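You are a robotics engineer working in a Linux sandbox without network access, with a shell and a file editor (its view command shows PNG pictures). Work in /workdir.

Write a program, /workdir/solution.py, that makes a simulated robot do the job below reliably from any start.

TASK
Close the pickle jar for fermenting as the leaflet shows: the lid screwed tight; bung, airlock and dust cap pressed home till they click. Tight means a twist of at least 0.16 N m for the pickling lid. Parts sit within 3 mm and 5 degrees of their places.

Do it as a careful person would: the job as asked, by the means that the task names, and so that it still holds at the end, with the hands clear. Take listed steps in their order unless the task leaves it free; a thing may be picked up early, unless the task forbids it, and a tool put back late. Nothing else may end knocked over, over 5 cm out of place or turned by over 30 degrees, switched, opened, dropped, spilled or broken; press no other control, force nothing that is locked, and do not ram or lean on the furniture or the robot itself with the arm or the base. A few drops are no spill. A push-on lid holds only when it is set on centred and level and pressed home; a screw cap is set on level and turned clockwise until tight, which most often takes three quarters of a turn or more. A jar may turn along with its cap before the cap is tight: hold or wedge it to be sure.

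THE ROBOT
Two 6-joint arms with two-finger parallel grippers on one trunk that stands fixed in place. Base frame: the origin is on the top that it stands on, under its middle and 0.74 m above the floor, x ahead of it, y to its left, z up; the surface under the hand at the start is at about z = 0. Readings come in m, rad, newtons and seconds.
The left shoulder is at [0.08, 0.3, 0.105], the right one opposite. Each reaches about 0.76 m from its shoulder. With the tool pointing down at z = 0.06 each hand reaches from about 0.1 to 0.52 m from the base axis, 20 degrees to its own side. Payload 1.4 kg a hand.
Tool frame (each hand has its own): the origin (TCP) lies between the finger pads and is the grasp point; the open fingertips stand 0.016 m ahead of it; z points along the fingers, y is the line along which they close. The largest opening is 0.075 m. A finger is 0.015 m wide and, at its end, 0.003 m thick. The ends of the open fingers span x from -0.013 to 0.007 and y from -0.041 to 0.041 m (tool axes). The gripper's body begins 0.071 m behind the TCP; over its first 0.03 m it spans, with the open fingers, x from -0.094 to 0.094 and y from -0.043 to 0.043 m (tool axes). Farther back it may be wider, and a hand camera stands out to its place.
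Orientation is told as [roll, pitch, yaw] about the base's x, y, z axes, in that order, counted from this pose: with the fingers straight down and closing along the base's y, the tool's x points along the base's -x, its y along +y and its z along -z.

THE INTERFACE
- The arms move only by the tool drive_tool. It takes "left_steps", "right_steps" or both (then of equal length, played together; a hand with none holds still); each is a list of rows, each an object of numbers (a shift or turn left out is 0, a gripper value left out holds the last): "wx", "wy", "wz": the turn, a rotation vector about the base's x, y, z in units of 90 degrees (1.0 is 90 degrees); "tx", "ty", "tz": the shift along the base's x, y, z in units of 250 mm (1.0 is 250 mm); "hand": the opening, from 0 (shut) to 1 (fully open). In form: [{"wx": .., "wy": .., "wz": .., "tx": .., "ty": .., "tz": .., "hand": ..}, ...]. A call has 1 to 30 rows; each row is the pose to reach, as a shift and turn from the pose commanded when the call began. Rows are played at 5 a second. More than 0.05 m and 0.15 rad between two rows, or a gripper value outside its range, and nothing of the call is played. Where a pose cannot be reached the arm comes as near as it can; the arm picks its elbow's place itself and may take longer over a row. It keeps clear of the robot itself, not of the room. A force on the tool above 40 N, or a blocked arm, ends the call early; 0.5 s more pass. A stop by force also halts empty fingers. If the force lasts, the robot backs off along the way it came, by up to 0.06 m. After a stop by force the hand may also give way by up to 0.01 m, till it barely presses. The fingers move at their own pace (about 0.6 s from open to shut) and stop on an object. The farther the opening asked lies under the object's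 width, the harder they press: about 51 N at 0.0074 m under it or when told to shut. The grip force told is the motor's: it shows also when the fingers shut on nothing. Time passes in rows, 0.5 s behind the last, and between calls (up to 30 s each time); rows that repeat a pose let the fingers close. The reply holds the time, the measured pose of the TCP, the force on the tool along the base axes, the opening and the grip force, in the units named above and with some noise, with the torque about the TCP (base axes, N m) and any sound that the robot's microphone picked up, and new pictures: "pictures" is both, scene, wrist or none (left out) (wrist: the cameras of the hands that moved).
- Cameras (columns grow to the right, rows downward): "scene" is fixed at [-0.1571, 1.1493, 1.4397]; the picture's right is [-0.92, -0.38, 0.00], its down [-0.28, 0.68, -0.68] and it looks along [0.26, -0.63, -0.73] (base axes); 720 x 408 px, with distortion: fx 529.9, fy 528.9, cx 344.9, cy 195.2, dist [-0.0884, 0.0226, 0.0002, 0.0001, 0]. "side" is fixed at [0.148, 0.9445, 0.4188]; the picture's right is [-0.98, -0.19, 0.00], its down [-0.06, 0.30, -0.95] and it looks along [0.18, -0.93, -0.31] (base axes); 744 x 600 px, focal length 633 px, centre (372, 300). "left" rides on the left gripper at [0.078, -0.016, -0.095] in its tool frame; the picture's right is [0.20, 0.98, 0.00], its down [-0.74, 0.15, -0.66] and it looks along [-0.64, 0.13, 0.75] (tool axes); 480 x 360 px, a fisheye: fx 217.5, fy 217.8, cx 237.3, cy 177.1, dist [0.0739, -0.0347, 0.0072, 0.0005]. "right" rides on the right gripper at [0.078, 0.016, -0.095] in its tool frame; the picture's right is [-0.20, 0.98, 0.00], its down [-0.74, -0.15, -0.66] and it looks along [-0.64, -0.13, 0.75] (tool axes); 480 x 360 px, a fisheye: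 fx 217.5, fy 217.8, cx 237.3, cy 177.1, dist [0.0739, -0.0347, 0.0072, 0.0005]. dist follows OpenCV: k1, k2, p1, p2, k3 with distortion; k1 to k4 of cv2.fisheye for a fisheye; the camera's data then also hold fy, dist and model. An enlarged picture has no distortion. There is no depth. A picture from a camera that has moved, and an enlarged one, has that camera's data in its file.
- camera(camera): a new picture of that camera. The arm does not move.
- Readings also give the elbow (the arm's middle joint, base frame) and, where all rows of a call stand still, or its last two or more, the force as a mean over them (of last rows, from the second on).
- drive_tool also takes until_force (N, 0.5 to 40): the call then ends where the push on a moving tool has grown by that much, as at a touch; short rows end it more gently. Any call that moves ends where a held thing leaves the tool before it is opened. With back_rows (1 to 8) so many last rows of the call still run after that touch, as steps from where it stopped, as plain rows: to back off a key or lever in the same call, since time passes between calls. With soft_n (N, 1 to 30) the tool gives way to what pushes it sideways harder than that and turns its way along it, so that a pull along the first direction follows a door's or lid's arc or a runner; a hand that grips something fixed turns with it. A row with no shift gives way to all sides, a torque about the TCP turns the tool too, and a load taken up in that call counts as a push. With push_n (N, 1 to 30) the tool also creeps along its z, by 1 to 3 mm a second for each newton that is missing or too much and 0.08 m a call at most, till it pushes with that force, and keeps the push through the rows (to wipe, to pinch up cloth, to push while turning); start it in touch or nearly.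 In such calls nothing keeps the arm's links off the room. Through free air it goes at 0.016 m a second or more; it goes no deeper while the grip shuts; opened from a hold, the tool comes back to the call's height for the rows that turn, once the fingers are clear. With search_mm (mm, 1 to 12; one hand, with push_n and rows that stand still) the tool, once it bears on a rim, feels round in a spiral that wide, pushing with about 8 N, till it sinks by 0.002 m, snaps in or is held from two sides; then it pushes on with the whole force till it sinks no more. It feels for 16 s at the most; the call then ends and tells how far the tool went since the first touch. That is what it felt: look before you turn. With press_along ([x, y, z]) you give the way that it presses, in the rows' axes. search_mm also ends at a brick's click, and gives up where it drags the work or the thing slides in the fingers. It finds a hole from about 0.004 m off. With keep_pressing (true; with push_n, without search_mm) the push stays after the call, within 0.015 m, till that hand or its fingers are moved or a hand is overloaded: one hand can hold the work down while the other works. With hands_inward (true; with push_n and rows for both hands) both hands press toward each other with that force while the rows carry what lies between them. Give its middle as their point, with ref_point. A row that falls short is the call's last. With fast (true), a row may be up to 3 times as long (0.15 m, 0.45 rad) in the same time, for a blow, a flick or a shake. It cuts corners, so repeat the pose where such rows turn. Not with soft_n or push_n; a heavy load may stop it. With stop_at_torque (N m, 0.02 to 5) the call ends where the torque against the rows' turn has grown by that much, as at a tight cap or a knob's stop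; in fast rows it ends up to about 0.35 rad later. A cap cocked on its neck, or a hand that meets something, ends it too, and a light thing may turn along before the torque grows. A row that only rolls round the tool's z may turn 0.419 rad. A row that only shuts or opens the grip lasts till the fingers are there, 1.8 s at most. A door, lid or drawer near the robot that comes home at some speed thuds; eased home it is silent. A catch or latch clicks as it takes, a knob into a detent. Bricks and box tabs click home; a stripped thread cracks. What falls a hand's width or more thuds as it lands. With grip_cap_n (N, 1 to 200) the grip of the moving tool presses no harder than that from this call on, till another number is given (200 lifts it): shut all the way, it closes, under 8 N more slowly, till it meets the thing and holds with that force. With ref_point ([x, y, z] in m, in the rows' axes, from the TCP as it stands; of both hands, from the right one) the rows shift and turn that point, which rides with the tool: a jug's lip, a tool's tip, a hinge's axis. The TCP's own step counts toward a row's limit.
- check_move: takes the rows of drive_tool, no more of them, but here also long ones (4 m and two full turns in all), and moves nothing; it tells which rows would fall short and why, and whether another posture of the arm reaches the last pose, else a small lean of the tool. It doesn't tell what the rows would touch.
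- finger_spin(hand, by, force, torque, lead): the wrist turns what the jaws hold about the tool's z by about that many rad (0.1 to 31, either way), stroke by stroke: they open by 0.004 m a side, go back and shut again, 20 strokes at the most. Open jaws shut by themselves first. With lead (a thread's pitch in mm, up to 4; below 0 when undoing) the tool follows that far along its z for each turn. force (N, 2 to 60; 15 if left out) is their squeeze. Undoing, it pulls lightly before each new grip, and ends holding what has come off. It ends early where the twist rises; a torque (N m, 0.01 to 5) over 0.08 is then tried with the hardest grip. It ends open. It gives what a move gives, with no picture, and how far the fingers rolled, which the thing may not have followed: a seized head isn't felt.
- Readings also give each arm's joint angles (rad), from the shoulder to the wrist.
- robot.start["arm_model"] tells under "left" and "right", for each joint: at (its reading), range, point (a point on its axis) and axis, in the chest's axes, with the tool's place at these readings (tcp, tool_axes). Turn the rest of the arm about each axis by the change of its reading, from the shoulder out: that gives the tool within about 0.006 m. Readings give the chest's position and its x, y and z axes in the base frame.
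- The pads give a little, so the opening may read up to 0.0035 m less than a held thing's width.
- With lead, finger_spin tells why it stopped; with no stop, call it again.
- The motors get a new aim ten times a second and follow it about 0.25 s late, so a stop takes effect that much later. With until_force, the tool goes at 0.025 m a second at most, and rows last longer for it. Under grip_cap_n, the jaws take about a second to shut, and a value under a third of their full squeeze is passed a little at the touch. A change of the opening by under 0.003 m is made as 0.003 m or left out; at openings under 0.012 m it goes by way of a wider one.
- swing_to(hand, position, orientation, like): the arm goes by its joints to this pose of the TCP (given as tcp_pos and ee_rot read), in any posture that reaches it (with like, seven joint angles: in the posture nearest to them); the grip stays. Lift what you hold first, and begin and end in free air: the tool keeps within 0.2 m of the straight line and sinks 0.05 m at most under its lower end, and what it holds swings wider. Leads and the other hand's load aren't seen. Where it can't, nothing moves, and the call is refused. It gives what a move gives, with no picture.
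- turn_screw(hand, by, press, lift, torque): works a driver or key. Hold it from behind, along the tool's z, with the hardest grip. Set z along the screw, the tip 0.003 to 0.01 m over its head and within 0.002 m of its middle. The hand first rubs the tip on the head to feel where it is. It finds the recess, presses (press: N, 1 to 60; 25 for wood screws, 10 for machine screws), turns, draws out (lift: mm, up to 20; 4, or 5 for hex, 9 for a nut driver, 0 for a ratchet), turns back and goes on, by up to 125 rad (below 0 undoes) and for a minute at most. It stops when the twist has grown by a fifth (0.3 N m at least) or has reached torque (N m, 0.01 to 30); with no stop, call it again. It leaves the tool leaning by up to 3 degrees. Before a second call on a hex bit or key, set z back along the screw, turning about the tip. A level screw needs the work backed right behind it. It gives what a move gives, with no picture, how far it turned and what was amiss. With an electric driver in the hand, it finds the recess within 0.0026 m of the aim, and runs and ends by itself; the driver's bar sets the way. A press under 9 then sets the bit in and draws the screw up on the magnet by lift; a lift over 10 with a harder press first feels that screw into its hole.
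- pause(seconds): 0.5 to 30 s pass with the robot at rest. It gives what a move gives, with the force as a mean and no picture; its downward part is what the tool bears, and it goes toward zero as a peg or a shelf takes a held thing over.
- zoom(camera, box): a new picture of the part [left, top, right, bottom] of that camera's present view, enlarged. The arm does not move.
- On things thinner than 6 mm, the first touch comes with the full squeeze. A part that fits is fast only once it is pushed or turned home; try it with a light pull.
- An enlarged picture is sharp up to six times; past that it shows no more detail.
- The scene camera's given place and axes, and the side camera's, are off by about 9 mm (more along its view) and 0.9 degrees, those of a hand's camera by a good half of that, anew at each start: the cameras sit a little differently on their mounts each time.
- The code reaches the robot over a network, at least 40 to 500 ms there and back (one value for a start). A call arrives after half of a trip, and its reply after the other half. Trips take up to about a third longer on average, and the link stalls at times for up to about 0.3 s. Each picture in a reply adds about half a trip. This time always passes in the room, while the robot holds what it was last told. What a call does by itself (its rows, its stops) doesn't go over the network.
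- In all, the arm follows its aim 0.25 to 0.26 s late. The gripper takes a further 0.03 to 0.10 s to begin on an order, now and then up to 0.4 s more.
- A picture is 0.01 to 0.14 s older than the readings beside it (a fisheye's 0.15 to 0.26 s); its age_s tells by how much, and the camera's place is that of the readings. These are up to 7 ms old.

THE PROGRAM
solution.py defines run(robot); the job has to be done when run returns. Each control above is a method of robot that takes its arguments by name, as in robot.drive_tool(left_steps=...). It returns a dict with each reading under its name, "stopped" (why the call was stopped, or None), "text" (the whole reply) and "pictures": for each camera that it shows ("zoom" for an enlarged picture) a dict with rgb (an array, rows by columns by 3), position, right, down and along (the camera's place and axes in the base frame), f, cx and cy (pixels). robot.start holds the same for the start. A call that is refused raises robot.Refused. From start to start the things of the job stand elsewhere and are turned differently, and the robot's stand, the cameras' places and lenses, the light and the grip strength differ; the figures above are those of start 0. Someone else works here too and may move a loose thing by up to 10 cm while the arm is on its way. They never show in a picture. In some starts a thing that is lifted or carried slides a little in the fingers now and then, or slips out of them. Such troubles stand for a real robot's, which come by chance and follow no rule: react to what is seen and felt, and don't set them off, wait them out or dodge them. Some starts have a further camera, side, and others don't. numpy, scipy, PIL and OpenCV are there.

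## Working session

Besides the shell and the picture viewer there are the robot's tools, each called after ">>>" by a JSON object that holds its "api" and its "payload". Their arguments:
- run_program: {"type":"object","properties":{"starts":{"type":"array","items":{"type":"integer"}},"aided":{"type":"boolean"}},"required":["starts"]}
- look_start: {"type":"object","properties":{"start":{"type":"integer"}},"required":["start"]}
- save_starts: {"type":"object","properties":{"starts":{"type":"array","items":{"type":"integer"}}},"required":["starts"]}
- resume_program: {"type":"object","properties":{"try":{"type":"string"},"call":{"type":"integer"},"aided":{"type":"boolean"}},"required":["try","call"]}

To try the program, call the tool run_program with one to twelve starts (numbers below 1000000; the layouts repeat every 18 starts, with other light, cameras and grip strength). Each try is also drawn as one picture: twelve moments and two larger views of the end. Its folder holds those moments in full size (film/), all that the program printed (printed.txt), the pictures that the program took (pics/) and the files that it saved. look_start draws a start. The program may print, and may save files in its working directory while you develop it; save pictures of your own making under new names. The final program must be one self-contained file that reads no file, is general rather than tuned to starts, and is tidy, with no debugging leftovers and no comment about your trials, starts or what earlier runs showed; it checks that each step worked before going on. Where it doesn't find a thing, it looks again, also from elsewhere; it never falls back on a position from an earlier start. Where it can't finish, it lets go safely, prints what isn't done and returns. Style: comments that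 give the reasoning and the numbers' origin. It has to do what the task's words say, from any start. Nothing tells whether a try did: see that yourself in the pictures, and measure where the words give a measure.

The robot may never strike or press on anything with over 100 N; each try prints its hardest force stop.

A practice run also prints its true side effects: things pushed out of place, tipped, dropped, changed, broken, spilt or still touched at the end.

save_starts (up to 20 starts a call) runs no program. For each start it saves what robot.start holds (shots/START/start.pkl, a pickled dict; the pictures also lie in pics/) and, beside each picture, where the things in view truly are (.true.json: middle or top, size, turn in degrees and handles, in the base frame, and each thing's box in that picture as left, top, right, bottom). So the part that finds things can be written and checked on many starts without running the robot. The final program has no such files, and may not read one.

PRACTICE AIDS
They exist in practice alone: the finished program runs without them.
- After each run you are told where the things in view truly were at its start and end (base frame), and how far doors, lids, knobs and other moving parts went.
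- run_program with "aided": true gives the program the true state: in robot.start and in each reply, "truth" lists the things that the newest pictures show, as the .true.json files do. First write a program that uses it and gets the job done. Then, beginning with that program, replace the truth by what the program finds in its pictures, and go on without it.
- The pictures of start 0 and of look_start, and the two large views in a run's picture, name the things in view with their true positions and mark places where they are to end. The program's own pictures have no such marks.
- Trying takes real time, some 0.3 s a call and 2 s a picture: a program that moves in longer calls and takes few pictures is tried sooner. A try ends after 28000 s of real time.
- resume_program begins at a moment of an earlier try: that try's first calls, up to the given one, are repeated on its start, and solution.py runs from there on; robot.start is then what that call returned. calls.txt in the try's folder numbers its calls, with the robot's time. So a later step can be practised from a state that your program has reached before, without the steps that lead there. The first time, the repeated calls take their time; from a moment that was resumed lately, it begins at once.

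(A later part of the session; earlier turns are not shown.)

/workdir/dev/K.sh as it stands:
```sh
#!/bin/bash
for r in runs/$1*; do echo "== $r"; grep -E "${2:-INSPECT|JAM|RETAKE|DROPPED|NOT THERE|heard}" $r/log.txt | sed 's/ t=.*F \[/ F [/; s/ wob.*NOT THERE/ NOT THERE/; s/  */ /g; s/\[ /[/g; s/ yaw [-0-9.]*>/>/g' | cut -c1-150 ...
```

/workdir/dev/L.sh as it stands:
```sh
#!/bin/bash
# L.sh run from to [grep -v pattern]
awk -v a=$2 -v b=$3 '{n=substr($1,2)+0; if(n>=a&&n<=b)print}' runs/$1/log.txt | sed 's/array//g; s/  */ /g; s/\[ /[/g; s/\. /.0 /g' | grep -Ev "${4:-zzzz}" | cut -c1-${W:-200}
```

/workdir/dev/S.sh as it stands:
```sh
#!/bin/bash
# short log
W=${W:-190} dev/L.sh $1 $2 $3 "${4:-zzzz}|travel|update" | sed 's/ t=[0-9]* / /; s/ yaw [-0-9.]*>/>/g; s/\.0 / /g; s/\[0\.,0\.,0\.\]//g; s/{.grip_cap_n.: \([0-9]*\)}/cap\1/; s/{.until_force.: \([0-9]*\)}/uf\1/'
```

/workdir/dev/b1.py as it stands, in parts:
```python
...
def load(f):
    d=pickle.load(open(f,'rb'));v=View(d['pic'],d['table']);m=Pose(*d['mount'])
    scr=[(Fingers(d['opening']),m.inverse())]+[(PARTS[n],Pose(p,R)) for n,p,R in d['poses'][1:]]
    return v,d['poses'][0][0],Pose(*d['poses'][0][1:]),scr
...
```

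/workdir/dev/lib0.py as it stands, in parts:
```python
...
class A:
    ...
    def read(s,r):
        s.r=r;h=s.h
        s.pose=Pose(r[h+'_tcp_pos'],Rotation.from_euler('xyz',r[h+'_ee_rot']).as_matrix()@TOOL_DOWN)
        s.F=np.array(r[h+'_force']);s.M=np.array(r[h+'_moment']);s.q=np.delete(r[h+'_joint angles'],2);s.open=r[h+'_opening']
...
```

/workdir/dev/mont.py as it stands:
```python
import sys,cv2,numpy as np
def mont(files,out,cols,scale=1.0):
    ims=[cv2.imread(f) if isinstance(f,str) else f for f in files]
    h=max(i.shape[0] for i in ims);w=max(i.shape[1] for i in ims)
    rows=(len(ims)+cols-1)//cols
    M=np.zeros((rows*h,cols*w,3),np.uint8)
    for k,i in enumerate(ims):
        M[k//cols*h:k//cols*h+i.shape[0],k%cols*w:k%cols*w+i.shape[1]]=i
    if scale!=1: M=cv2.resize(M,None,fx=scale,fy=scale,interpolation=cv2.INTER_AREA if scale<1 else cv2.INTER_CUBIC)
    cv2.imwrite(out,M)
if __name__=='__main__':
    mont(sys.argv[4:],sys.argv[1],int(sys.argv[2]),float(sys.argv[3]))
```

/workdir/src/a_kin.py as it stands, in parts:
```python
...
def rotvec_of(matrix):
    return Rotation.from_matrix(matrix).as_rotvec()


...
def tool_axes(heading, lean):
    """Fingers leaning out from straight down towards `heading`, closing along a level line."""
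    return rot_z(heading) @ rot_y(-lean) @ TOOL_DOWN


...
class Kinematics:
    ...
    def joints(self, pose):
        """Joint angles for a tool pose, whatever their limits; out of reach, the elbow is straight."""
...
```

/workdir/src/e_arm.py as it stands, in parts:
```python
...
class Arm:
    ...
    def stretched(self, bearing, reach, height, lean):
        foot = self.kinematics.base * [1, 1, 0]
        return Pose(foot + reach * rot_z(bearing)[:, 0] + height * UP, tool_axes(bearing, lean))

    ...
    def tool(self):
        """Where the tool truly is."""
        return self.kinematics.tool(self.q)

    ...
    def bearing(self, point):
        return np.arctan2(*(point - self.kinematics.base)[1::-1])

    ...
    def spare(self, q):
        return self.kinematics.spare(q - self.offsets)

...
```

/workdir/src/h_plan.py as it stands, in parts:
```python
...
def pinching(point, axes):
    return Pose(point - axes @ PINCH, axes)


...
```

```bash
cd /workdir && dev/K.sh 017 | cut -c1-200
```

```text
== runs/017_start1
[51] INSPECT disc sup 0.89 171 [-0.7 -0.7 119.6] [-0.1 -0.1] due 0 <disc [-1 -1 140] tilt 0>
[75] INSPECT weight sup 0.88 166 [-0.1 -1. 124.6] [0.2 -0.1] due 0 <weight [0 -1 139] tilt 0>
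[167] INSPECT ring sup 0.97 119 [0.7 -0.9 167. ] [-0.1 0. ] due 0 <ring [0 -1 173] tilt 0>
[198] F [-1.1,0.8,19.3] M [-0.19,-0.28,-0.09] o 31.3 53.1 {'heard': 'snap'}
[206] INSPECT bung sup 0.82 201 [0.6 0. 176.8] [-0.1 -0. ] due 0 <bung [0 0 190] tilt 0>
[234] F [0.7,0.2,16.1] M [0.07,0.16,0.04] o 34.5 54.6 {'heard': 'snap'}
[242] INSPECT airlock sup 0.89 132 [0.6 0.1 182.9] [-0.2 -0.1] due 0 <airlock [0 0 221] tilt 0>
[264] INSPECT bell sup 1.0 15 [-0. 0.6 211.9] [-0.7 -0.5] due 0 <bell [-2 0 230] tilt 0>
the cap couldn't be brought to the jar
== runs/017_start11
[58] INSPECT disc sup 0.85 170 [-0.4 0.4 119.5] [0. 0.] due 0 <disc [-1 0 140] tilt 0>
[70] F [0.,-0.6,-0.4] M [-0.01,-0.04,-0.04] o 0.0 32.7 stopped in row 5 (left hand): the held thing left the tool; the commanded pose is now the {'hea
[70] DROPPED the weight slipped out of the fingers
[72] measure weight sup 0.35 234 NOT THERE
[77] measure weight sup 0.36 226 NOT THERE
[82] measure weight sup 0.28 224 NOT THERE
[85] measure weight sup 0.29 224 NOT THERE
[92] measure weight sup 0.35 228 NOT THERE
[103] measure weight sup 0.36 228 NOT THERE
[114] measure weight sup 0.21 235 NOT THERE
the weight can't be found
== runs/017_start12
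[45] INSPECT disc sup 0.86 171 [0.5 -0.4 119.4] [0. -0.] due 0 <disc [0 0 140] tilt 0>
[50] measure weight sup 0.05 223 NOT THERE
[79] INSPECT weight sup 0.9 169 [-0.6 -0.9 124.7] [0.4 -0. ] due 0 <weight [-1 -1 139] tilt 0>
[188] INSPECT ring sup 0.97 118 [-0.6 -0.6 167. ] [-0.1 0. ] due 0 <ring [-1 -1 173] tilt 0>
[214] F [0.9,1.5,20.7] M [0.02,-0.2,-0.04] o 30.4 56.0 {'heard': 'snap'}
[222] INSPECT bung sup 0.82 218 [0.3 0. 176.8] [-0.1 0.1] due 0 <bung [0 0 190] tilt 0>
[248] F [-0.1,0.8,17.5] M [-0.05,-0.12,0.02] o 34.3 59.1 {'heard': 'snap'}
[252] F [0.1,-0.6,2.] M [0.01,-0.08,-0.01] o 34.3 58.8 {'heard': 'pop'}
[254] F [0.3,-0.1,0.5] M [-0.02,-0.03,0.02] o 47.2 0.1 {'heard': 'snap'}
[256] INSPECT airlock sup 0.93 132 [0.5 0.1 182.8] [-0.2 0. ] due 0 <airlock [-1 0 221] tilt 0>
[280] INSPECT bell sup 1.0 17 [1.7 0.8 211.7] [-2.1 -0.8] due 0 <bell [-1 0 230] tilt 0>
[309] F [-2.1,-0.2,15.2] M [-0.07,-0.09,0.01] o 42.2 58.2 {'heard': 'snap'}
[314] F [-0.5,-0.2,2.1] M [0.04,-0.11,-0.03] o 42.2 59.1 {'heard': 'pop'}
[317] INSPECT cap sup 0.89 193 [-0.6 -0.1 248.9] [-0.1 -0.1] due 1 <cap [-1 0 256] tilt 0>
[317] RETAKE cap [-0.6 -0.1 -0.1]
[336] INSPECT cap sup 0.89 196 [-0.9 -0.1 248.7] [-0.3 0.1] due 1 <cap [-1 -1 256] tilt 0>
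[336] RETAKE cap [-0.9 -0.1 -0.3]
[355] INSPECT cap sup 0.88 193 [-0.3 -0. 249.6] [-0.6 -0. ] due 1 <cap [-1 0 257] tilt 0>
[355] RETAKE cap [-0.4 -0. 0.6]
the cap doesn't sit right
== runs/017_start13
[44] INSPECT disc sup 0.88 172 [-0.6 0.8 119.7] [0.1 0.1] due 0 <disc [-1 1 140] tilt 0>
[68] INSPECT weight sup 0.82 181 [-0.1 1. 124.5] [0.2 -0. ] due 0 <weight [0 1 139] tilt 0>
[168] INSPECT ring sup 0.95 150 [-1.1 0.1 167.1] [-0.1 0.1] due 0 <ring [-1 0 173] tilt 0>
[194] F [0.,0.2,19.4] M [0.12,-0.1,-0.04] o 31.3 57.0 {'heard': 'snap'}
[202] INSPECT bung sup 0.77 220 [0.2 0.2 176.8] [-0.1 -0.2] due 0 <bung [0 0 190] tilt 0>
[228] F [-1.4,-1.,17.9] M [0.05,0.02,0.04] o 34.4 58.6 {'heard': 'snap'}
[236] INSPECT airlock sup 0.92 132 [0.3 0.2 183. ] [-0.2 -0.1] due 0 <airlock [0 0 221] tilt 0>
the bell couldn't be brought to the jar
== runs/017_start2
[42] INSPECT disc sup 0.84 171 [0.8 0.5 119.5] [0.1 -0. ] due 0 <disc [0 0 140] tilt 0>
[66] INSPECT weight sup 0.88 169 [-0.2 0.5 124.2] [0.1 -0.4] due 0 <weight [-1 0 139] tilt 0>
[159] INSPECT ring sup 0.93 127 [0.2 -0.2 167.1] [-0.2 -0. ] due 0 <ring [0 0 173] tilt 0>
[184] F [1.5,0.3,19.8] M [-0.15,-0.03,-0.03] o 30.2 53.7 {'heard': 'snap'}
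[192] INSPECT bung sup 0.85 205 [0.4 0.1 176.9] [-0.1 -0. ] due 0 <bung [0 0 190] tilt 0>
[219] F [0.6,0.2,17.7] M [0.05,-0.2,0.] o 34.5 53.8 {'heard': 'snap'}
[227] INSPECT airlock sup 0.93 132 [0.5 0.2 182.9] [-0.3 -0.1] due 0 <airlock [0 0 221] tilt 0>
[253] INSPECT bell sup 1.0 19 [3.2 1.6 211.4] [-2.9 -0.6] due 0 <bell [1 1 230] tilt 0>
[253] RETAKE bell [2.3 1.5 -1.6]
the bell doesn't sit right
== runs/017_start8
[44] INSPECT disc sup 0.8 169 [-0.6 0.5 119.7] [-0. 0.] due 0 <disc [-1 0 140] tilt 0>
[72] INSPECT weight sup 0.75 168 [-0.7 1.1 123.8] [-0.1 -0.9] due 0 <weight [-2 0 139] tilt 0>
[167] INSPECT ring sup 0.87 112 [0.2 0.3 167. ] [-0.2 -0.1] due 0 <ring [0 0 173] tilt 0>
[172] measure bung sup 0.03 285 NOT THERE
[202] F [1.4,1.1,21.6] M [-0.19,0.05,-0.06] o 30.4 51.8 {'heard': 'snap'}
[210] INSPECT bung sup 0.8 217 [0.2 0.1 176.8] [0.1 0. ] due 0 <bung [0 0 190] tilt 0>
[241] F [-1.8,-0.3,17.3] M [0.04,-0.29,0.] o 34.6 54.9 {'heard': 'snap'}
[249] INSPECT airlock sup 0.93 132 [0.4 0.1 183. ] [-0.4 -0.1] due 0 <airlock [0 0 221] tilt 0>
[273] INSPECT bell sup 1.0 17 [0.8 -0.5 212.5] [-0.7 -1.1] due 0 <bell [1 -1 230] tilt 0>
[295] F [-1.,0.5,8.7] M [0.03,-0.21,-0.03] o 41.4 53.3 {'heard': 'snap, pop'}
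[296] F [-0.8,-0.3,15.6] M [0.01,-0.13,0.01] o 41.4 52.8 {'heard': 'snap'}
[299] F [0.4,0.4,8.] M [0.11,-0.08,-0.02] o 41.4 53.5 {'heard': 'pop'}
[304] INSPECT cap sup 0.84 193 [-0.7 -0.2 248.4] [-0.7 -0.1] due 1 <cap [0 0 256] tilt 0>
[304] RETAKE cap [-0.8 -0.2 -0.6]
[323] INSPECT cap sup 0.84 193 [-0.8 -0.2 248.5] [-0.7 -0. ] due 1 <cap [-1 0 256] tilt 0>
[323] RETAKE cap [-0.9 -0.2 -0.5]
[342] INSPECT cap sup 0.84 195 [-0.6 -0.1 248.4] [-0.7 -0.1] due 1 <cap [-1 0 256] tilt 0>
[342] RETAKE cap [-0.6 -0.1 -0.6]
[361] INSPECT cap sup 0.84 193 [-0.7 -0.2 248.5] [-0.6 -0.1] due 1 <cap [-1 0 256] tilt 0>
[361] RETAKE cap [-0.8 -0.2 -0.5]
the cap doesn't sit right
```

```bash
cd /workdir && dev/S.sh 017_start12 240 256 'REL|jar sup' ; dev/S.sh 017_start12 300 336 'REL|jar sup|lag'
```

```text
[240] r 2r [0.2,-0.3,0.6] [0.1,-0.2,-0.1] uf8 -> [395.7,-221.9,275.7] F [-1.4,-0.3,-2.7] M [0.,-0.03,0.02] o 34.3 58.7 
[240] lag [0.6 0.2 0.7] [-0.1 0.3 0.1]
[241] held airlock sup 0.8 121 wob 0.06 moved [-0 0 -0.] 0.01 pinch 0.4 61.69 <airlock [0 0 245] tilt 0>
[241] STATE airlock_over
[242] r 11r [-0.1,-0.8,-23.3] [-0.1,0.1,-0.2] uf5 -> [395.7,-222.8,253.4] F [1.3,0.,1.6] M [0.,0.03,-0.01] o 34.3 59 
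[242] lag [0.5 0.2 -0.3] [-0.1 0.4 0 ]
[243] held airlock sup 0.87 109 wob 0.06 moved [0 0 0.] 0.02 pinch 0.4 61.71 <airlock [0 0 223] tilt 0>
[244] r 3r   cap200 -> [395.7,-222.8,253.4] F [0.8,0.2,1.9] M [-0.07,-0.01,-0.03] o 34.3 59.1 
[244] lag [0.5 0.2 -0.3] [-0.1 0.4 0 ]
[245] r 6r [-3.6,-0.8,-5.1] [-0.3,1.5,-0.] -> [395.6,-222.7,252.6] F [-1.,-0.8,2.2] M [-0.05,0.01,0.] o 34.3 59.1 
[245] lag [-3.1 0.1 -4.6] [-0.1 2 -0 ]
[246] r 9r [-13.7,-1.6,-11.] [-0.6,4.3,0.2] -> [395.,-222.2,251.1] F [-1.4,-0.8,12.8] M [-0.07,0.04,0.] o 34.3 59.2 
[246] lag [-16.3 1 -14.1] [0.2 6.1 0.1]
[247] r 7r [-6.8,-1.6,-3.9] [-0.4,1.9,-0.] -> [394.1,-222.6,250.1] F [-2.4,-0.2,14.] M [-0.06,-0.01,0.] o 34.3 59.3 
[247] lag [-22.3 1.1 -17 ] [0.2 7.8 0.1]
[248] r 8r [-13.6,-3.4,-7.2] [-0.9,3.8,-0.] -> [392.9,-222.8,247.5] F [-0.1,0.8,17.5] M [-0.05,-0.12,0.02] o 34.3 59.1 {'heard': 'snap'}
[248] lag [-35.1 0.8 -21.6] [0.3 11 0 ]
[249] r 6r [-6.1,-0.6,-4.4] [-0.3,2.,0.1] -> [392.4,-222.6,244.2] F [2.1,0.9,19.4] M [-0.22,0.18,0.05] o 34.3 59.6 
[249] lag [-40.7 1.3 -22.7] [0.5 12.4 0 ]
[250] r 9r [16.9,4.1,9.] [1.1,-4.8,0.] -> [393.3,-221.9,248.5] F [-1.3,-0.2,16.9] M [-0.03,0.03,0.06] o 34.3 58.7 
[250] lag [-24.3 1 -18 ] [0.6 8.3 0.1]
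[251] r 8r [9.8,0.7,10.1] [0.4,-3.6,-0.2] -> [394.5,-221.6,251.1] F [1.2,0.6,7.1] M [-0.02,-0.09,0.06] o 34.3 59.4 
[251] lag [-15.8 -0.5 -10.6] [0.2 5.2 -0.1]
[252] r 7r [7.,2.3,5.3] [0.6,-2.1,0.1] -> [394.7,-221.6,251.6] F [0.1,-0.6,2.] M [0.01,-0.08,-0.01] o 34.3 58.8 {'heard': 'pop'}
[252] lag [-8.6 0.1 -5.8] [0.2 3.2 -0.1]
[253] r 6r [4.8,1.1,3.2] [0.3,-1.4,0.] -> [395.,-222.2,251.8] F [-0.3,-0.4,-0.5] M [-0.02,-0.02,0.01] o 34.3 58.9 
[253] lag [-3.8 0.7 -2.7] [0.2 1.9 0 ]
[254] r 3r   cap200 -> [391.9,-222.5,250.3] F [0.3,-0.1,0.5] M [-0.02,-0.03,0.02] o 47.2 0.1 {'heard': 'snap'}
[254] lag [-0.8 0.3 -1.2] [0.2 1.1 0 ]
[255] r 6r [1.7,0.3,43.4] [-0.1,-0.8,-0.] -> [391.7,-222.2,292.1] F [-0.7,-0.4,-1.6] M [0.01,-0.04,-0.01] o 47.2 0 
[255] lag [1.1 -0.2 0.3] [-0.2 0.5 0.1]
[256] INSPECT airlock sup 0.93 132 [0.5 0.1 182.8] [-0.2 0 ] due 0 <airlock [-1 0 221] tilt 0>
[256] STATE airlock_done
[256] PLAN bell 1.4 right 40 twist 0 direct 1.4 via None
[300] r 2r [0.5,-0.4,-0.5] [-0.1,0.1,-0.2] uf8 -> [395.1,-221.8,279.1] F [-0.9,0.8,0.2] M [0.,-0.05,0.01] o 42.2 59.6 
[301] held cap sup 0.91 153 wob 0.07 moved [-0 0 0.] 0.01 pinch 1.1 8.69 <cap [0 1 270] tilt 0>
[302] r 2r [-0.3,-0.9,-0.6] [-0.1,0.1,-0.2] uf8 -> [394.9,-222.5,277.3] F [1.1,1.1,1.6] M [0.02,0.01,0.] o 42.2 58.8 
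[303] held cap sup 0.9 153 wob 0.07 moved [-0 0 0.] 0.01 pinch 1.1 8.68 <cap [0 0 268] tilt 0>
[303] STATE cap_over
[304] r 6r [-0.6,-0.1,-12.1] [-0.1,-0.1,0.1] uf5 -> [394.4,-222.2,266.4] F [0.4,-0.1,3.1] M [-0.02,0.01,-0.03] o 42.2 59 
[305] held cap sup 0.89 153 wob 0.07 moved [-0 -0 0.] 0.01 pinch 1.1 8.69 <cap [0 -1 257] tilt 0>
[306] r 3r   cap200 -> [394.4,-222.2,266.4] F [1.,-0.2,1.8] M [-0.03,0.02,0.03] o 42.2 58.5 
[307] r 6r [-3.,-0.8,-3.9] [-0.3,1.2,-0.] -> [394.6,-222.4,265.9] F [0.4,0.4,5.2] M [-0.02,0.,-0.03] o 42.2 58.8 
[308] r 8r [-9.5,-1.4,-8.6] [-0.5,3.2,0.1] -> [394.6,-223.,264.6] F [-0.7,-0.7,10.4] M [-0.02,0.,0.] o 42.2 58.7 
[309] r 7r [-9.5,-1.4,-6.7] [-0.5,2.9,0.1] -> [393.2,-222.7,262.8] F [-2.1,-0.2,15.2] M [-0.07,-0.09,0.01] o 42.2 58.2 {'heard': 'snap'}
[310] r 7r [-10.1,-1.8,-5.6] [-0.5,2.9,0.] -> [392.3,-223.4,261.] F [-1.1,-0.6,16.4] M [-0.08,-0.13,0.02] o 42.2 58.7 
[311] r 7r [7.2,2.,6.6] [0.7,-2.5,0.] -> [392.1,-222.3,262.7] F [-0.1,-0.3,10.9] M [-0.02,-0.13,0.01] o 42.2 58.9 
[312] r 7r [7.,1.4,5.8] [0.5,-2.3,-0.] -> [393.3,-221.8,264.1] F [1.5,0.2,4.2] M [0.04,-0.2,0.03] o 42.2 58.5 
[313] r 5r [2.2,0.3,1.5] [0.1,-0.7,-0.] -> [393.4,-221.9,264.3] F [1.5,-1.4,4.3] M [0.18,-0.18,0.04] o 42.2 58.7 
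[314] r 6r [5.3,0.2,4.1] [0.2,-1.7,-0.1] -> [393.5,-222.4,264.8] F [-0.5,-0.2,2.1] M [0.04,-0.11,-0.03] o 42.2 59.1 {'heard': 'pop'}
[315] r 3r   cap200 -> [386.4,-223.9,259.6] F [0.3,0.9,0.7] M [-0.01,-0.08,-0.02] o 55.1 0.1 
[316] r 5r [3.,-0.,36.9] [0.1,-0.4,0.1] -> [387.2,-224.7,296.1] F [-0.6,-0.3,-1.6] M [-0.02,-0.03,-0.01] o 55.1 0.2 
[317] INSPECT cap sup 0.89 193 [-0.6 -0.1 248.9] [-0.1 -0.1] due 1 <cap [-1 0 256] tilt 0>
[317] RETAKE cap [-0.6 -0.1 -0.1]
[318] r 9r [7.5,1.7,-30.6] [-0.2,0.1,-0.1] uf8 -> [394.6,-222.7,264.6] F [1.1,-0.2,0.9] M [-0.02,0.02,-0.02] o 55.1 0.1 
[319] r 3r   cap200 -> [395.1,-222.4,265.5] F [0.,0.2,1.2] M [-0.02,0.01,-0.03] o 42.2 59 
[320] r 3r   cap200 -> [395.1,-222.4,265.6] F [0.2,0.2,0.7] M [-0.04,-0.01,0.03] o 42.2 59.2 
[321] r 7r [-6.5,-1.6,-6.5] [-0.5,2.3,-0.] -> [395.2,-223.3,264.8] F [-0.2,-0.3,3.5] M [-0.01,-0.03,0.03] o 42.2 59.1 
[322] r 9r [-14.,-2.4,-10.] [-0.8,4.4,0.1] -> [393.9,-222.4,263.1] F [-0.6,0.,12.4] M [-0.06,-0.01,0.01] o 42.2 59.3 
[323] r 6r [-6.9,-1.9,-3.3] [-0.5,1.9,-0.] -> [392.9,-223.3,262.2] F [-0.2,0.5,16.2] M [-0.03,-0.08,-0.03] o 42.2 59 
[324] r 6r [-3.8,-0.9,-2.9] [-0.3,1.3,-0.] -> [392.7,-223.2,261.3] F [-0.4,0.2,18.] M [0.02,-0.09,0.01] o 42.2 59.5 
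[325] r 7r [-7.2,-1.9,-4.3] [-0.6,2.2,-0.] -> [392.2,-224.1,258.5] F [1.8,-0.6,18.5] M [0.01,-0.16,0.03] o 42.2 58.8 
[326] r 7r [-6.6,-2.,-4.9] [-0.6,2.3,-0.] -> [392.4,-223.6,255.4] F [1.4,1.7,20.9] M [-0.11,-0.17,0.05] o 42.2 58.7 
[327] r 6r [-4.3,0.7,-4.9] [-0.,1.9,0.1] -> [392.7,-224.3,254.2] F [-2.,0.,27.6] M [-0.21,-0.07,0.] o 42.2 58.8 
[328] r 7r [-8.8,-0.,-2.5] [-0.,2.4,0.1] -> [392.5,-224.,253.5] F [0.2,1.,30.9] M [-0.24,-0.17,-0.03] o 42.2 58.6 
[329] r 6r [-5.8,-0.3,-1.7] [-0.1,1.6,0.] -> [392.3,-222.7,253.2] F [-0.5,-1.5,32.8] M [-0.17,-0.28,-0.01] o 42.2 59 
[330] r 8r [10.8,2.3,7.6] [0.8,-3.8,0.] -> [392.5,-223.1,255.1] F [0.3,0.,20.9] M [-0.12,-0.42,0.02] o 42.2 59.2 
[331] r 9r [15.3,3.6,7.4] [1.1,-4.5,0.] -> [392.2,-222.4,258.9] F [-0.9,-0.1,17.6] M [-0.15,-0.2,-0.05] o 42.2 58.6 
[332] r 11r [19.6,3.6,14.3] [1.2,-6.4,-0.1] -> [394.3,-222.5,263.1] F [0.5,0.5,4.4] M [-0.04,-0.2,-0.01] o 42.2 58.9 
[333] r 6r [5.3,0.6,3.9] [0.2,-1.7,-0.1] -> [394.1,-222.8,263.9] F [0.6,-0.3,1.4] M [-0.04,-0.18,-0.01] o 42.2 58.8 
[334] r 3r   cap200 -> [384.3,-223.,257.9] F [0.6,-0.4,0.8] M [-0.03,0.01,-0.01] o 55.1 0.2 
[335] r 5r [3.1,0.,38.9] [-0.2,-0.6,0.] -> [384.9,-223.3,297.2] F [-1.8,-0.4,-1.3] M [-0.01,-0.02,-0.03] o 55.1 0.1 
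[336] INSPECT cap sup 0.89 196 [-0.9 -0.1 248.7] [-0.3 0.1] due 1 <cap [-1 -1 256] tilt 0>
[336] RETAKE cap [-0.9 -0.1 -0.3]
```

```bash
cd /workdir && dev/S.sh 017_start8 288 323 'jar sup'
```

```text
[288] held cap sup 0.85 146 wob 0.06 moved [0 -0 0.] 0.02 pinch 0.6 9.75 <cap [-2 -1 275] tilt 1>
[288] REL [-2.2 -1.2 274.8] foot [-2.2 -1.3 268.3] axis [0.6 0.3] <cap [-2 -1 275] tilt 1>
[289] r 4r [0.8,0.8,-5.4] [0.2,-0.4,-0.1] uf8 -> [395.2,-122.1,281.4] F [1.,1.,0.9] M [-0.02,0.03,0.01] o 41.4 54.6 
[289] lag [0.8 -0.9 0.2] [0.3 -0.5 -0.7]
[290] held cap sup 0.84 146 wob 0.06 moved [-0 -0 0.] 0.03 pinch 0.7 9.75 <cap [0 0 270] tilt 0>
[290] REL [-0.9 -0.5 268.8] foot [-0.9 -0.5 262.3] axis [-0.4 -0.1] <cap [0 0 270] tilt 0>
[290] STATE cap_over
[291] r 6r [0.4,0.6,-12.2] [-0.,0.4,-0.] uf5 -> [395.9,-122.5,268.9] F [0.9,1.1,0.4] M [0.01,0.01,0.] o 41.4 52.9 
[291] lag [1 0.1 0.4] [0.1 -0.3 -0.8]
[292] held cap sup 0.83 146 wob 0.06 moved [-0 -0 0.] 0.01 pinch 0.7 9.75 <cap [0 1 258] tilt 1>
[292] REL [-0.7 0.3 257.5] foot [-0.7 0.3 251 ] axis [0.2 -0.1] <cap [0 1 258] tilt 1>
[293] r 3r   cap200 -> [395.9,-122.6,268.9] F [0.2,0.,0.2] M [-0.02,-0.01,0.03] o 41.4 53.5 
[293] lag [1.1 0.2 0.4] [0.1 -0.3 -0.8]
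[294] r 7r [-5.,-3.3,-7.6] [-1.2,2.1,-0.1] -> [395.9,-122.8,267.5] F [-0.4,-0.8,4.6] M [-0.01,-0.02,-0.01] o 41.4 53.4 
[294] lag [-4.8 -0.2 -5.8] [0 1.8 -0.9]
[295] r 9r [-11.7,-5.5,-10.7] [-1.8,3.8,0.] -> [395.8,-123.6,265.4] F [-1.,0.5,8.7] M [0.03,-0.21,-0.03] o 41.4 53.3 {'heard': 'snap, pop'}
[295] lag [-17.3 1 -14.4] [0.3 5.6 -0.8]
[296] r 9r [-12.3,-5.9,-9.] [-1.8,3.7,0.] -> [393.4,-123.3,263.3] F [-0.8,-0.3,15.6] M [0.01,-0.13,0.01] o 41.4 52.8 {'heard': 'snap'}
[296] lag [-29 0.2 -21.3] [0.5 9.3 -0.9]
[297] r 7r [-6.8,-3.7,-3.6] [-1.,1.9,-0.] -> [393.5,-124.9,262.] F [1.2,-0.3,17.5] M [0.07,-0.19,0.] o 41.4 53.2 
[297] lag [-36 1.4 -23.6] [0.2 11.1 -0.8]
[298] r 8r [9.4,4.4,8.] [1.5,-3.1,-0.] -> [393.5,-123.3,264.3] F [0.2,-1.2,9.7] M [0.22,-0.17,0.04] o 41.4 53.7 
[298] lag [-26.4 -0.4 -18 ] [0.2 8 -0.7]
[299] r 7r [7.4,3.4,6.1] [1.1,-2.4,-0.] -> [394.2,-122.4,265.7] F [0.4,0.4,8.] M [0.11,-0.08,-0.02] o 41.4 53.5 {'heard': 'pop'}
[299] lag [-19.3 -1.3 -13.2] [-0.3 5.9 -0.5]
[300] r 7r [9.5,0.1,5.8] [0.4,-2.7,-0.5] -> [396.1,-124.1,266.4] F [0.5,1.2,4.4] M [0.16,-0.08,0.] o 41.4 53.5 
[300] lag [-11.8 -3.3 -8.1] [-1.2 3.4 -0.9]
[301] r 7r [5.9,5.6,5.5] [1.5,-1.9,0.3] -> [395.3,-122.6,267.2] F [-0.9,0.2,-0.3] M [0.08,-0.01,0.] o 41.4 54.1 
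[301] lag [-4 -2.8 -3.3] [-0.6 1 -0.8]
[302] r 3r   cap200 -> [393.8,-124.5,265.4] F [0.4,0.7,0.1] M [0.08,-0.03,0.03] o 54.3 0 
[302] lag [-1.7 -1.9 -1.5] [-0.6 0.6 -0.7]
[303] r 5r [2.,2.9,34.3] [1.1,-0.6,-0.] -> [394.1,-124.,298.5] F [-1.,-1.3,-1.4] M [-0.03,-0.03,-0.02] o 54.3 0.1 
[303] lag [0.9 -0.5 -0.4] [0.2 -0 -0.8]
[304] INSPECT cap sup 0.84 193 [-0.7 -0.2 248.4] [-0.7 -0.1] due 1 <cap [0 0 256] tilt 0>
[304] RETAKE cap [-0.8 -0.2 -0.6]
[305] r 9r [1.7,0.9,-31.5] [-0.3,-0.3,0.1] uf8 -> [396.3,-123.5,266.9] F [2.,1.,2.] M [-0.02,0.04,0.] o 54.3 0.1 
[305] lag [0.7 0.1 -0.2] [-0.2 -0.3 -0.6]
[306] r 3r   cap200 -> [396.,-123.2,266.5] F [0.4,0.8,1.] M [0.03,0.,0.02] o 41.4 55.1 
[306] lag [0.8 -0.4 0.2] [-0.2 -0.3 -0.7]
[307] r 3r   cap200 -> [396.,-123.2,266.5] F [0.1,0.9,-0.1] M [-0.03,-0.01,-0.04] o 41.4 54.4 
[307] lag [0.8 -0.4 0.2] [-0.2 -0.3 -0.7]
[308] r 7r [-6.5,-2.8,-8.5] [-1.1,2.5,0.1] -> [395.3,-122.8,264.9] F [0.,-0.6,5.9] M [-0.02,-0.06,0.02] o 41.4 55 
[308] lag [-5.8 -0.4 -6.8] [-0 2.1 -0.8]
[309] r 8r [-8.6,-4.7,-7.9] [-1.5,2.8,-0.] -> [395.6,-123.5,264.1] F [-0.6,-0.2,12.3] M [-0.01,-0.02,0.] o 41.4 55 
[309] lag [-15.5 0.2 -13.9] [0 5.1 -0.8]
[310] r 7r [-9.,-4.2,-6.4] [-1.3,2.7,0.] -> [393.8,-123.6,262.6] F [-1.1,-0.4,17.4] M [-0.01,-0.02,0.] o 41.4 54.9 
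[310] lag [-23.8 -0.1 -18.8] [0.2 7.8 -0.8]
[311] r 7r [-6.4,-4.4,-4.4] [-1.2,1.9,-0.1] -> [393.8,-124.8,261.9] F [-1.2,-0.7,17.1] M [0.,-0.1,-0.02] o 41.4 54.8 
[311] lag [-31 -0 -22.5] [0 10 -0.8]
[312] r 7r [-9.1,-4.5,-5.7] [-1.3,2.7,-0.] -> [393.2,-124.3,258.3] F [0.8,0.3,17.9] M [0.03,-0.18,0.01] o 41.4 54.4 
[312] lag [-40.8 -0.4 -24.6] [0.1 12.2 -0.8]
[313] r 8r [-8.9,-5.4,-6.7] [-1.7,2.9,-0.1] -> [393.8,-125.7,255.4] F [1.3,0.3,23.7] M [0.01,-0.05,0.03] o 41.4 54.6 
[313] lag [-51.1 0.2 -28.4] [0 15.4 -0.8]
[314] r 5r [1.,1.1,-2.4] [0.,0.2,0.] -> [393.8,-125.2,254.8] F [-0.2,1.1,29.1] M [-0.07,-0.04,-0.01] o 41.4 54.8 
[314] lag [-49.9 0.3 -30.2] [0.1 15.4 -0.8]
[315] r 6r [-4.2,-1.1,-2.3] [-0.4,1.3,0.1] -> [393.4,-124.3,254.2] F [1.1,-0.3,31.8] M [-0.11,-0.04,-0.04] o 41.4 55.5 
[315] lag [-54.3 0.4 -32 ] [0.4 16.7 -0.9]
[316] r 5r [0.3,-0.9,-1.3] [-0.3,0.1,-0.1] -> [394.3,-124.9,253.8] F [-2.8,-0.9,29.7] M [0.,-0.1,-0.01] o 41.4 55.2 
[316] lag [-54.9 0.3 -32.8] [0.1 16.8 -0.7]
[317] r 7r [5.9,1.5,6.8] [0.8,-2.4,-0.1] -> [394.2,-124.7,255.5] F [0.4,0.,22.1] M [0.08,-0.23,0.] o 41.4 54.8 
[317] lag [-49 -1.3 -27.7] [-0.1 14.5 -0.9]
[318] r 9r [11.9,7.,9.5] [2.2,-3.9,0.1] -> [393.2,-124.5,260.2] F [-0.5,0.1,17.9] M [0.09,-0.18,0.01] o 41.4 54.7 
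[318] lag [-34.5 -1.2 -23 ] [-0.1 10.7 -0.9]
[319] r 11r [18.4,10.1,17.5] [3.3,-6.2,0.1] -> [395.2,-123.6,264.9] F [1.7,1.2,5.4] M [0.07,-0.16,0.02] o 41.4 55.3 
[319] lag [-15.7 -0.7 -10.1] [-0.1 4.6 -0.9]
[320] r 8r [9.7,4.5,7.2] [1.3,-2.9,-0.] -> [395.6,-123.4,265.6] F [0.9,0.7,0.4] M [0.07,-0.07,0.02] o 41.4 55.3 
[320] lag [-5.5 -1.3 -3.6] [-0.2 1.8 -0.8]
[321] r 3r   cap200 -> [392.3,-126.1,263.7] F [-0.6,0.8,-0.8] M [0.01,0.,0.02] o 54.3 0 
[321] lag [-1.3 -0.4 -1.7] [-0.2 0.3 -0.7]
[322] r 5r [2.2,1.4,35.8] [0.3,-0.4,0.] -> [393.1,-125.2,298.6] F [-0.3,-0.6,-1.6] M [-0.04,0.,-0.01] o 54.3 0 
[322] lag [0.2 -0.6 -0.8] [-0.1 -0.1 -0.8]
[323] INSPECT cap sup 0.84 193 [-0.8 -0.2 248.5] [-0.7 -0 ] due 1 <cap [-1 0 256] tilt 0>
[323] RETAKE cap [-0.9 -0.2 -0.5]
```

```bash
cd /workdir && dev/S.sh 017_start1 264 290 'REL|jar sup|lag' | cut -c1-170; echo; dev/S.sh 017_start13 236 262 'REL|jar sup|lag' | cut -c1-170
```

```text
[264] INSPECT bell sup 1 15 [-0 0.6 211.9] [-0.7 -0.5] due 0 <bell [-2 0 230] tilt 0>
[264] STATE bell_done
[264] PLAN cap 0.44 right -8 twist -40 direct -0.6 via [150 140 0.]
[265] r 23r [-281.5,-164.7,-241.8] [33.5,40.4,-98.8] -> [117.6,-385.1,79.] F [0.,-0.2,0.5] M [-0.01,-0.02,0.02] o 67.2 0 
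[267] measure cap sup 0.8 220 wob 0.37 moved [0.6 1.9 4.5] axis [-1.7 0.2] err [-7.2 5.3 3.2] off [-0 0.1 0.2 1.6 -1.4 -2.6] 
[268] r 11r [7.8,8.3,-37.8] [0.2,-1.2,0.5] uf8 -> [117.7,-383.2,75.1] F [0.,-1.5,1.7] M [0.02,0.02,-0.02] o 67.2 0.1 {'right hand out of reach, approached as far as the 
[269] r 2r [1.5,-2.1,4.9] [0.3,-1.1,0.2] -> [118.5,-385.6,78.7] F [-0.2,-0.6,-1.3] M [0.,0.02,-0.01] o 67.2 0.1 
[271] measure cap sup 0.82 219 wob 0.33 moved [0.6 1.3 2.9] axis [-0.6 0.3] err [-8.1 5.8 2.4] off [-0 0.1 0.3 1.6 -1.2 -2.5] 
[271] PLAN cap 0.36 right -8 twist -40 direct -0.78 via [150 140 0.]
[272] r 3r [6.3,9.,2.9] [-0.3,-0.4,5.9] -> [125.7,-376.4,82.3] F [-0.2,0.8,0.3] M [0.,0.,-0.02] o 67.2 0.2 
[274] measure cap sup 0.82 221 wob 0.35 moved [0.3 1.5 2.1] axis [-0.4 0 ] err [-8.3 5.7 1.8] off [-0 0.1 0.4 1.6 -1.1 -2.4] 
[275] r 12r [0.2,-0.5,-42.] [0.1,0.,0.3] uf8 -> [125.5,-376.1,76.5] F [0.,0.3,0.4] M [0.05,0.01,0.] o 67.2 0.1 {'right hand out of reach, approached as far as the arm ca
[276] r 2r [0.3,-0.1,7.1] [0.3,0.3,0.6] -> [126.5,-376.2,83.] F [-0.9,-0.5,-0.3] M [0.02,0.,0.03] o 67.2 0 
[278] measure cap sup 0.85 221 wob 0.32 moved [0 1.4 1.8] axis [-0.1 0 ] err [-8.3 6 1.6] off [-0 0.1 0.5 1.5 -1 -2.4] 
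[278] PLAN cap 0.36 right -8 twist -40 direct -0.76 via [150 140 0.]
[279] r 3r [-0.,0.,-0.9] [-0.1,-0.2,-0.3] -> [126.5,-376.,82.2] F [0.1,-0.4,0.7] M [-0.02,0.,0.01] o 67.2 0 
[281] measure cap sup 0.82 221 wob 0.35 moved [0.3 1.2 1.5] axis [-0.1 0.1] err [-8.4 5.9 1.3] off [-0 0.1 0.5 1.5 -1 -2.4] 
[282] r 12r [-0.3,-0.7,-41.8] [-0.2,-0.2,-0.2] uf8 -> [126.1,-376.4,75.9] F [0.,0.7,-0.1] M [-0.01,0.01,-0.04] o 67.2 0 {'right hand out of reach, approached as far as
[283] r 2r [-0.7,-0.,7.2] [-0.3,-0.2,-0.4] -> [125.2,-377.6,82.7] F [-0.6,0.7,0.7] M [-0.01,0.01,0.02] o 67.2 0 
[285] measure cap sup 0.83 221 wob 0.32 moved [0.3 1.4 1.7] axis [-0.1 0.1] err [-8.7 5.8 1.5] off [-0 0.1 0.5 1.5 -1 -2.4] 
[285] PLAN cap 0.36 right -8 twist -40 direct -0.77 via [150 140 0.]
[286] r 3r [0.1,-0.1,-0.2] [0.2,0.1,-0.] -> [125.4,-377.9,82.4] F [-0.4,0.4,-0.3] M [0.,-0.03,-0.02] o 67.2 0.1 
[288] measure cap sup 0.82 221 wob 0.36 moved [0.4 1 1.4] axis [-0.1 0 ] err [-8.7 6.1 1.3] off [-0 0.1 0.6 1.4 -1 -2.4] 
[289] r 12r [0.4,0.6,-41.8] [0.,0.,-0.] uf8 -> [124.9,-376.7,75.6] F [0.2,-1.5,0.2] M [0.01,0.01,0.] o 67.2 0.1 {'right hand out of reach, approached as far as the arm c
[290] r 2r [0.6,1.,7.9] [-0.1,-0.,-0.] -> [125.8,-376.5,82.9] F [-1.,0.1,-0.4] M [-0.05,-0.01,0.] o 67.2 0 

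[236] INSPECT airlock sup 0.92 132 [0.3 0.2 183 ] [-0.2 -0.1] due 0 <airlock [0 0 221] tilt 0>
[236] STATE airlock_done
[236] PLAN bell 1.34 right 44 twist -30 direct 1.34 via None
[237] r 14r [-246.2,-54.3,-193.6] [4.7,-3.7,-2.4] -> [146.5,-130.7,103.7] F [0.,-0.5,0.8] M [0.,0.,-0.01] o 47.1 0.1 
[239] measure bell sup 0.97 148 wob 0.18 moved [-2.7 -1.4 2.6] axis [-2.5 -0.8] err [-4.5 2.8 -0.7] off [0 0.1 -0.5 1.4 -3.7 1.3] 
[240] r 12r [7.3,-1.4,-42.3] [0.8,-2.,-2.8] uf8 -> [155.9,-132.7,59.7] F [0.2,-0.5,0.4] M [-0.01,0.01,-0.01] o 47.1 0.1 
[241] measure bell sup 0.8 148 wob 0.14 moved [0.6 -0.1 0.5] axis [-1.3 -0.4] err [-7.4 3 -0.8] off [0 0.2 -0.7 1.7 -4.7 1 ] 
[242] r 5r [-1.1,-0.3,-13.8] [0.4,-0.8,-0.7] uf8 -> [155.6,-133.2,56.1] F [0.1,0.,-0.2] M [-0.02,-0.02,0.] o 47.1 0 {'right hand out of reach, approached as far as the
[243] r 5r [3.9,-2.2,47.3] [0.3,-1.,-0.5] -> [159.7,-133.5,102.6] F [-0.5,0.2,-0.5] M [-0.02,-0.02,0.01] o 47.1 0 
[245] measure bell sup 0.92 149 wob 0.15 moved [1.1 0.4 -1.1] axis [0.2 0.3] err [-7.2 2.6 -0.6] off [0 0.2 -0.7 1.5 -4.5 1.1] 
[245] PLAN bell 1.34 right 44 twist -30 direct 1.34 via None
[246] r 3r [-4.9,1.9,-0.9] [-0.1,0.2,1.4] -> [155.3,-132.,102.6] F [-0.1,0.5,-0.6] M [-0.02,0.01,0.01] o 47.1 0 
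[248] measure bell sup 0.96 149 wob 0.18 moved [1 0.4 -0.9] axis [0.2 0.2] err [-7.2 3.5 -0.6] off [0 0.2 -0.7 1.5 -4.5 1.1] 
[249] r 12r [-0.7,-0.7,-42.4] [-0.2,0.3,0.1] uf8 -> [154.8,-134.2,62.6] F [-0.2,0.9,0.1] M [-0.02,-0.01,0.01] o 47.1 0.1 
[250] measure bell sup 0.78 149 wob 0.16 moved [0 0.7 0.4] axis [-0.6 -0.4] err [-8.3 3.7 -0.6] off [0 0.3 -0.8 1.7 -4.8 1 ] 
[251] r 5r [-0.7,0.9,-15.7] [0.2,-0.1,-0.2] uf8 -> [154.8,-134.2,62.5] F [-0.1,0.1,0.6] M [-0.02,-0.01,0.02] o 47.1 0.2 {'right hand out of reach, approached as far as t
[252] r 5r [-0.4,0.3,38.6] [0.1,0.4,-0.1] -> [154.7,-133.4,100.6] F [0.8,-0.3,-0.4] M [-0.04,-0.01,0.02] o 47.1 0.1 
[254] measure bell sup 0.94 149 wob 0.16 moved [1.2 0.5 -1.1] axis [0.2 0.4] err [-7.9 3.1 -0.6] off [0 0.2 -0.8 1.5 -4.7 1 ] 
[254] PLAN bell 1.34 right 44 twist -30 direct 1.34 via None
[255] r 3r [-0.3,0.4,0.9] [-0.1,-0.3,0.2] -> [153.6,-132.6,101.5] F [0.5,-0.4,-0.3] M [0.,0.03,0.02] o 47.1 0 
[257] measure bell sup 0.95 149 wob 0.18 moved [0.5 0.2 -0.5] axis [0.2 0.1] err [-7.7 3.8 -0.3] off [0 0.2 -0.8 1.5 -4.6 1 ] 
[258] r 12r [0.3,-0.5,-41.6] [-0.3,-0.1,0.1] uf8 -> [155.4,-133.8,62.5] F [-0.9,1.9,0.9] M [0.02,0.02,-0.05] o 47.1 0.1 
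[259] measure bell sup 0.76 149 wob 0.17 moved [0.8 0.6 0.8] axis [-0.7 -0.5] err [-8 3.6 -0.2] off [0 0.3 -0.8 1.7 -4.9 1 ] 
[260] r 5r [-0.4,0.3,-15.4] [0.2,-0.1,-0.1] uf8 -> [155.4,-133.8,62.4] F [-0.9,0.,0.] M [-0.05,0.,-0.05] o 47.1 0 {'right hand out of reach, approached as far as the a
[261] r 5r [-1.1,0.2,39.2] [-0.,-0.1,0.2] -> [153.4,-133.4,100.8] F [0.9,0.8,-0.9] M [-0.01,-0.01,0.] o 47.1 0 
```

```bash
cd /workdir && dev/S.sh 017_start11 58 73 'REL|jar sup|lag' | cut -c1-220; grep -A12 '^70 ' runs/017_start11/texts.txt | cut -c1-250 | head -30; grep -o 'weight \[[^>]*>' runs/017_start11/log.txt | tail -2; ls runs/017_start11/o | tail -12
```

```text
[58] INSPECT disc sup 0.85 170 [-0.4 0.4 119.5] [0 0.] due 0 <disc [-1 0 140] tilt 0>
[58] STATE disc_done
[58] PLAN weight 1.34 left 20 twist -30 direct 1.34 via None
[59] l 12r [-89.5,-121.4,-125.9] [5.,1.1,-54.8] -> [305.5,54.9,102.4] F [0.8,-1.1,0.4] M [0.,0.01,-0.01] o 65.5 0 
[61] measure weight sup 0.89 231 wob 0.18 moved [-12.8 6 1.4] axis [0.7 0.3] err [-13.5 4.4 1 ] off [-0 -0 0.6 3.9 2 0.6] 
[62] l 12r [-11.,5.9,-40.6] [-0.3,0.4,-0.6] uf8 -> [295.5,61.5,61.1] F [1.8,-1.4,-1.5] M [0.01,0.,-0.02] o 65.5 0 
[63] measure weight sup 0.9 225 wob 0.11 moved [0.2 -0.1 0.1] axis [0.2 0.1] err [-12.5 4.5 1 ] off [-0 -0 0.6 3.8 2.2 0.6] 
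[64] l 6r [0.4,-0.6,-19.5] [-0.2,0.1,-0.1] uf8 -> [296.,60.5,42.9] F [-0.4,0.4,0.7] M [-0.01,0.,-0.05] o 65.5 0.2 
[65] measure weight sup 0.9 221 wob 0.1 moved [0.2 0.7 -0.6] axis [0.1 -0 ] err [-11.9 5.1 0.3] off [-0 0 0.6 3.7 2.2 0.5] 
[66] l 3r [0.2,0.8,-5.3] [0.1,0.1,0.2] -> [295.6,60.3,38.] F [-0.8,0.9,0.8] M [0.,0.03,-0.04] o 65.5 0 
[67] l 3r   cap200 -> [295.7,61.3,37.6] F [0.6,-0.1,1.] M [-0.03,0.03,0.05] o 40.5 57.1 
[68] l 7r [8.7,-6.6,65.2] [0.1,-0.,0.] -> [304.9,54.8,102.2] F [1.1,0.3,-1.5] M [-0.02,0.01,-0.01] o 40.5 56.8 
[69] held weight sup 0.9 185 wob 0.11 moved [-0.4 -0.1 0 ] 0.07 pinch 0.6 20.18 <weight [-91 -116 78] tilt 0>
[70] l 14r [89.4,121.4,117.8] [-1.8,2.1,54.8] -> [380.1,89.1,246.1] F [0.,-0.6,-0.4] M [-0.01,-0.04,-0.04] o 0 32.7 stopped in row 5 (left hand): the held thing left the tool; the co
[70] DROPPED the weight slipped out of the fingers
[70] STATE weight_dropped
[72] measure weight sup 0.35 234 wob 0.27 moved [-6.7 17 4 ] axis [-17 -9.5] err [6.2 5.7 4 ] off [-0 0 0.6 3.7 2.2 0.5] NOT THERE
[73] l 18r [-127.8,-52.,10.1] [-28.3,58.,93.] -> [252.8,36.9,256.1] F [-0.5,0.,-0.7] M [-0.01,-0.01,-0.03] o 74.5 0.1 
70 t: 102.0
left_tcp_pos: [0.3801, 0.0891, 0.2461]
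left_ee_rot: [0.061, -0.771, -1.058]
left_force: [0.0, -0.6, -0.4]
left_moment: [-0.01, -0.04, -0.04]
left_opening: 0.0
left_grip_force: 32.7
left_joint angles: [0.485, -0.007, 0.0, 1.484, 0.951, 1.239, -0.422]
left_elbow: [0.0759, 0.291, 0.3691]
right_tcp_pos: [0.2761, -0.4491, 0.1927]
right_ee_rot: [0.005, -0.316, -0.625]
right_force: [0.2, 1.1, -0.3]
right_moment: [0.01, 0.04, -0.01]
weight [ -91 -116   78] tilt 0 yaw -30.0>
077_weight.jpg
077_weight.pkl
082_weight.jpg
082_weight.pkl
085_weight.jpg
085_weight.pkl
092_weight.jpg
092_weight.pkl
103_weight.jpg
103_weight.pkl
114_weight.jpg
114_weight.pkl
```

```bash
cd /workdir && grep -h 'out of reach' runs/017_start1/texts.txt runs/017_start13/texts.txt | cut -c1-420 | sort | uniq -c | sort -rn | head -6; grep -A9 -h '^275 ' runs/017_start1/texts.txt | grep -E 'joint'; awk '/^275 /,/^28[0-9] /' runs/017_start1/texts.txt | grep -E 'right_joint|allow' | head -3;  awk '/^251 /,/^258 /' runs/017_start13/texts.txt | grep -E 'right_joint|allow'; python - <<'E'
import pickle
s=pickle.load(open('shots/0/start.pkl','rb'));print(s['arm_model']['right']['range'])
E
python dev/mont.py pics/m.jpg 3 0.5 runs/017_start11/o/0[789]*_weight.jpg runs/017_start11/o/103_weight.jpg; ls runs/017_start13/film
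```

```text
      6 right hand out of reach, approached as far as the arm can: row 1 (row 1: the arm would meet the robot's body; short by 0.004 m and 0.0 rad)
      4 right hand out of reach, approached as far as the arm can: row 3 (row 3: the arm would meet the robot's body; short by 0.004 m and 0.0 rad)
      2 right hand out of reach, approached as far as the arm can: row 3 (row 3: the arm would meet the robot's body; short by 0.005 m and 0.0 rad)
      1 right hand out of reach, approached as far as the arm can: row 3 (row 3: the arm would meet the robot's body; short by 0.007 m and 0.0 rad)
      1 right hand out of reach, approached as far as the arm can: row 3 (row 3: the arm would meet the robot's body; short by 0.006 m and 0.017 rad)
      1 right hand out of reach, approached as far as the arm can: row 3 (row 3: the arm would meet the robot's body; short by 0.006 m and 0.0 rad)
left_joint angles: [-0.611, -0.136, 0.0, 1.674, 1.279, 1.573, -0.009]
right_joint angles: [-1.107, -0.436, 0.0, 2.379, 1.29, 1.536, 0.44]
right joints allow a turn about the tool's z of: [0.175, 0.0]
right_joint angles: [1.482, -0.789, 0.0, 2.686, 0.689, 2.234, 0.723]
right joints allow a turn about the tool's z of: [1.396, 0.0]
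[[-2.58309, 3.01942], [-1.53589, 2.05949], [0.0, 0.0], [0.03491, 3.05433], [-1.53589, 1.53589], [0.03491, 3.10669], [-2.05949, 2.05949]]
00_0s.png
01_22s.png
02_46s.png
03_73s.png
04_101s.png
05_126s.png
06_152s.png
07_196s.png
08_247s.png
09_311s.png
10_365s.png
11_447s.png
```

View /workdir/pics/m.jpg

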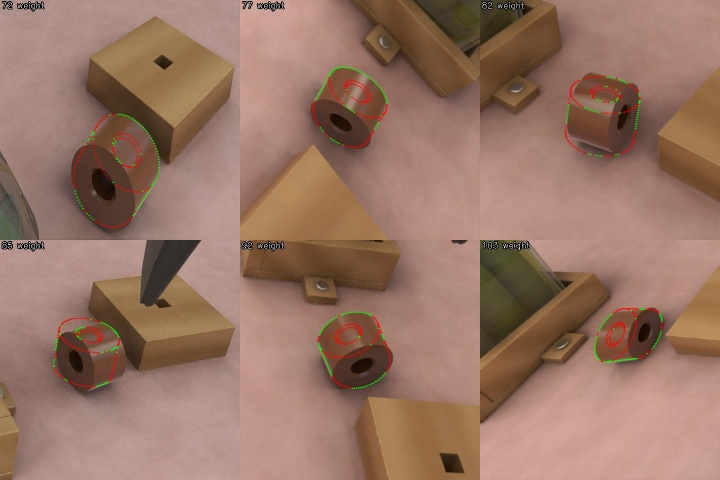

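```bash
cd /workdir && cat > solution.py <<'E'
exec(open('/workdir/dev/h.py').read())
def run(robot):
    job=Job(robot);rnd=np.random.default_rng(1);out=[];t0=time.time()
    while len(out)<500 and time.time()-t0<420:
        arm=job.arms[len(out)%4>0];k=arm.kinematics;sg=np.sign(k.base[1])
        foot=np.array([rnd.uniform(.08,.26),sg*rnd.uniform(-.15,.5),0]);tw=rnd.uniform(-130,130)*DEG;le=rnd.uniform(-10,60)*DEG
        ax=tool_axes(arm.bearing(foot)+tw,le)
        tools=[pinching(foot+z*UP,ax) for z in np.linspace(.14,.0,15)]
        tools=[t for t in tools if k.spare(k.joints(t))>0.03]
        if len(tools)<6 or tools[-1].p[2]>.03: continue
        q0=k.joints(arm.read);q1=k.joints(tools[0])
        qm=k.joints(arm.stretched(k.sense*q1[0],.25,.25,20*DEG));qm[4:]=q1[4:]
        path=[k.tool(q) for q in [*np.linspace(q0,qm,8)[1:],*np.linspace(qm,q1,7)[1:-1]]]
        rows=[dict(zip(("tx","ty","tz","wx","wy","wz"),np.r_[(p.p-arm.aim.p)/.25,rotvec_of(p.R@arm.aim.R.T)/(np.pi/2)].tolist())) for p in path+tools]
        try: r=robot.check_move(**{arm.side+'_steps':rows})
        except robot.Refused as e: print(e);continue
        out.append((arm.side,[k.joints(t) for t in path+tools],len(path),r['text']))
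        if len(out)<3: print(r)
    pickle.dump(out,open('cm.pkl','wb'));print(len(out),time.time()-t0)
E
```

```text
(no output)
```

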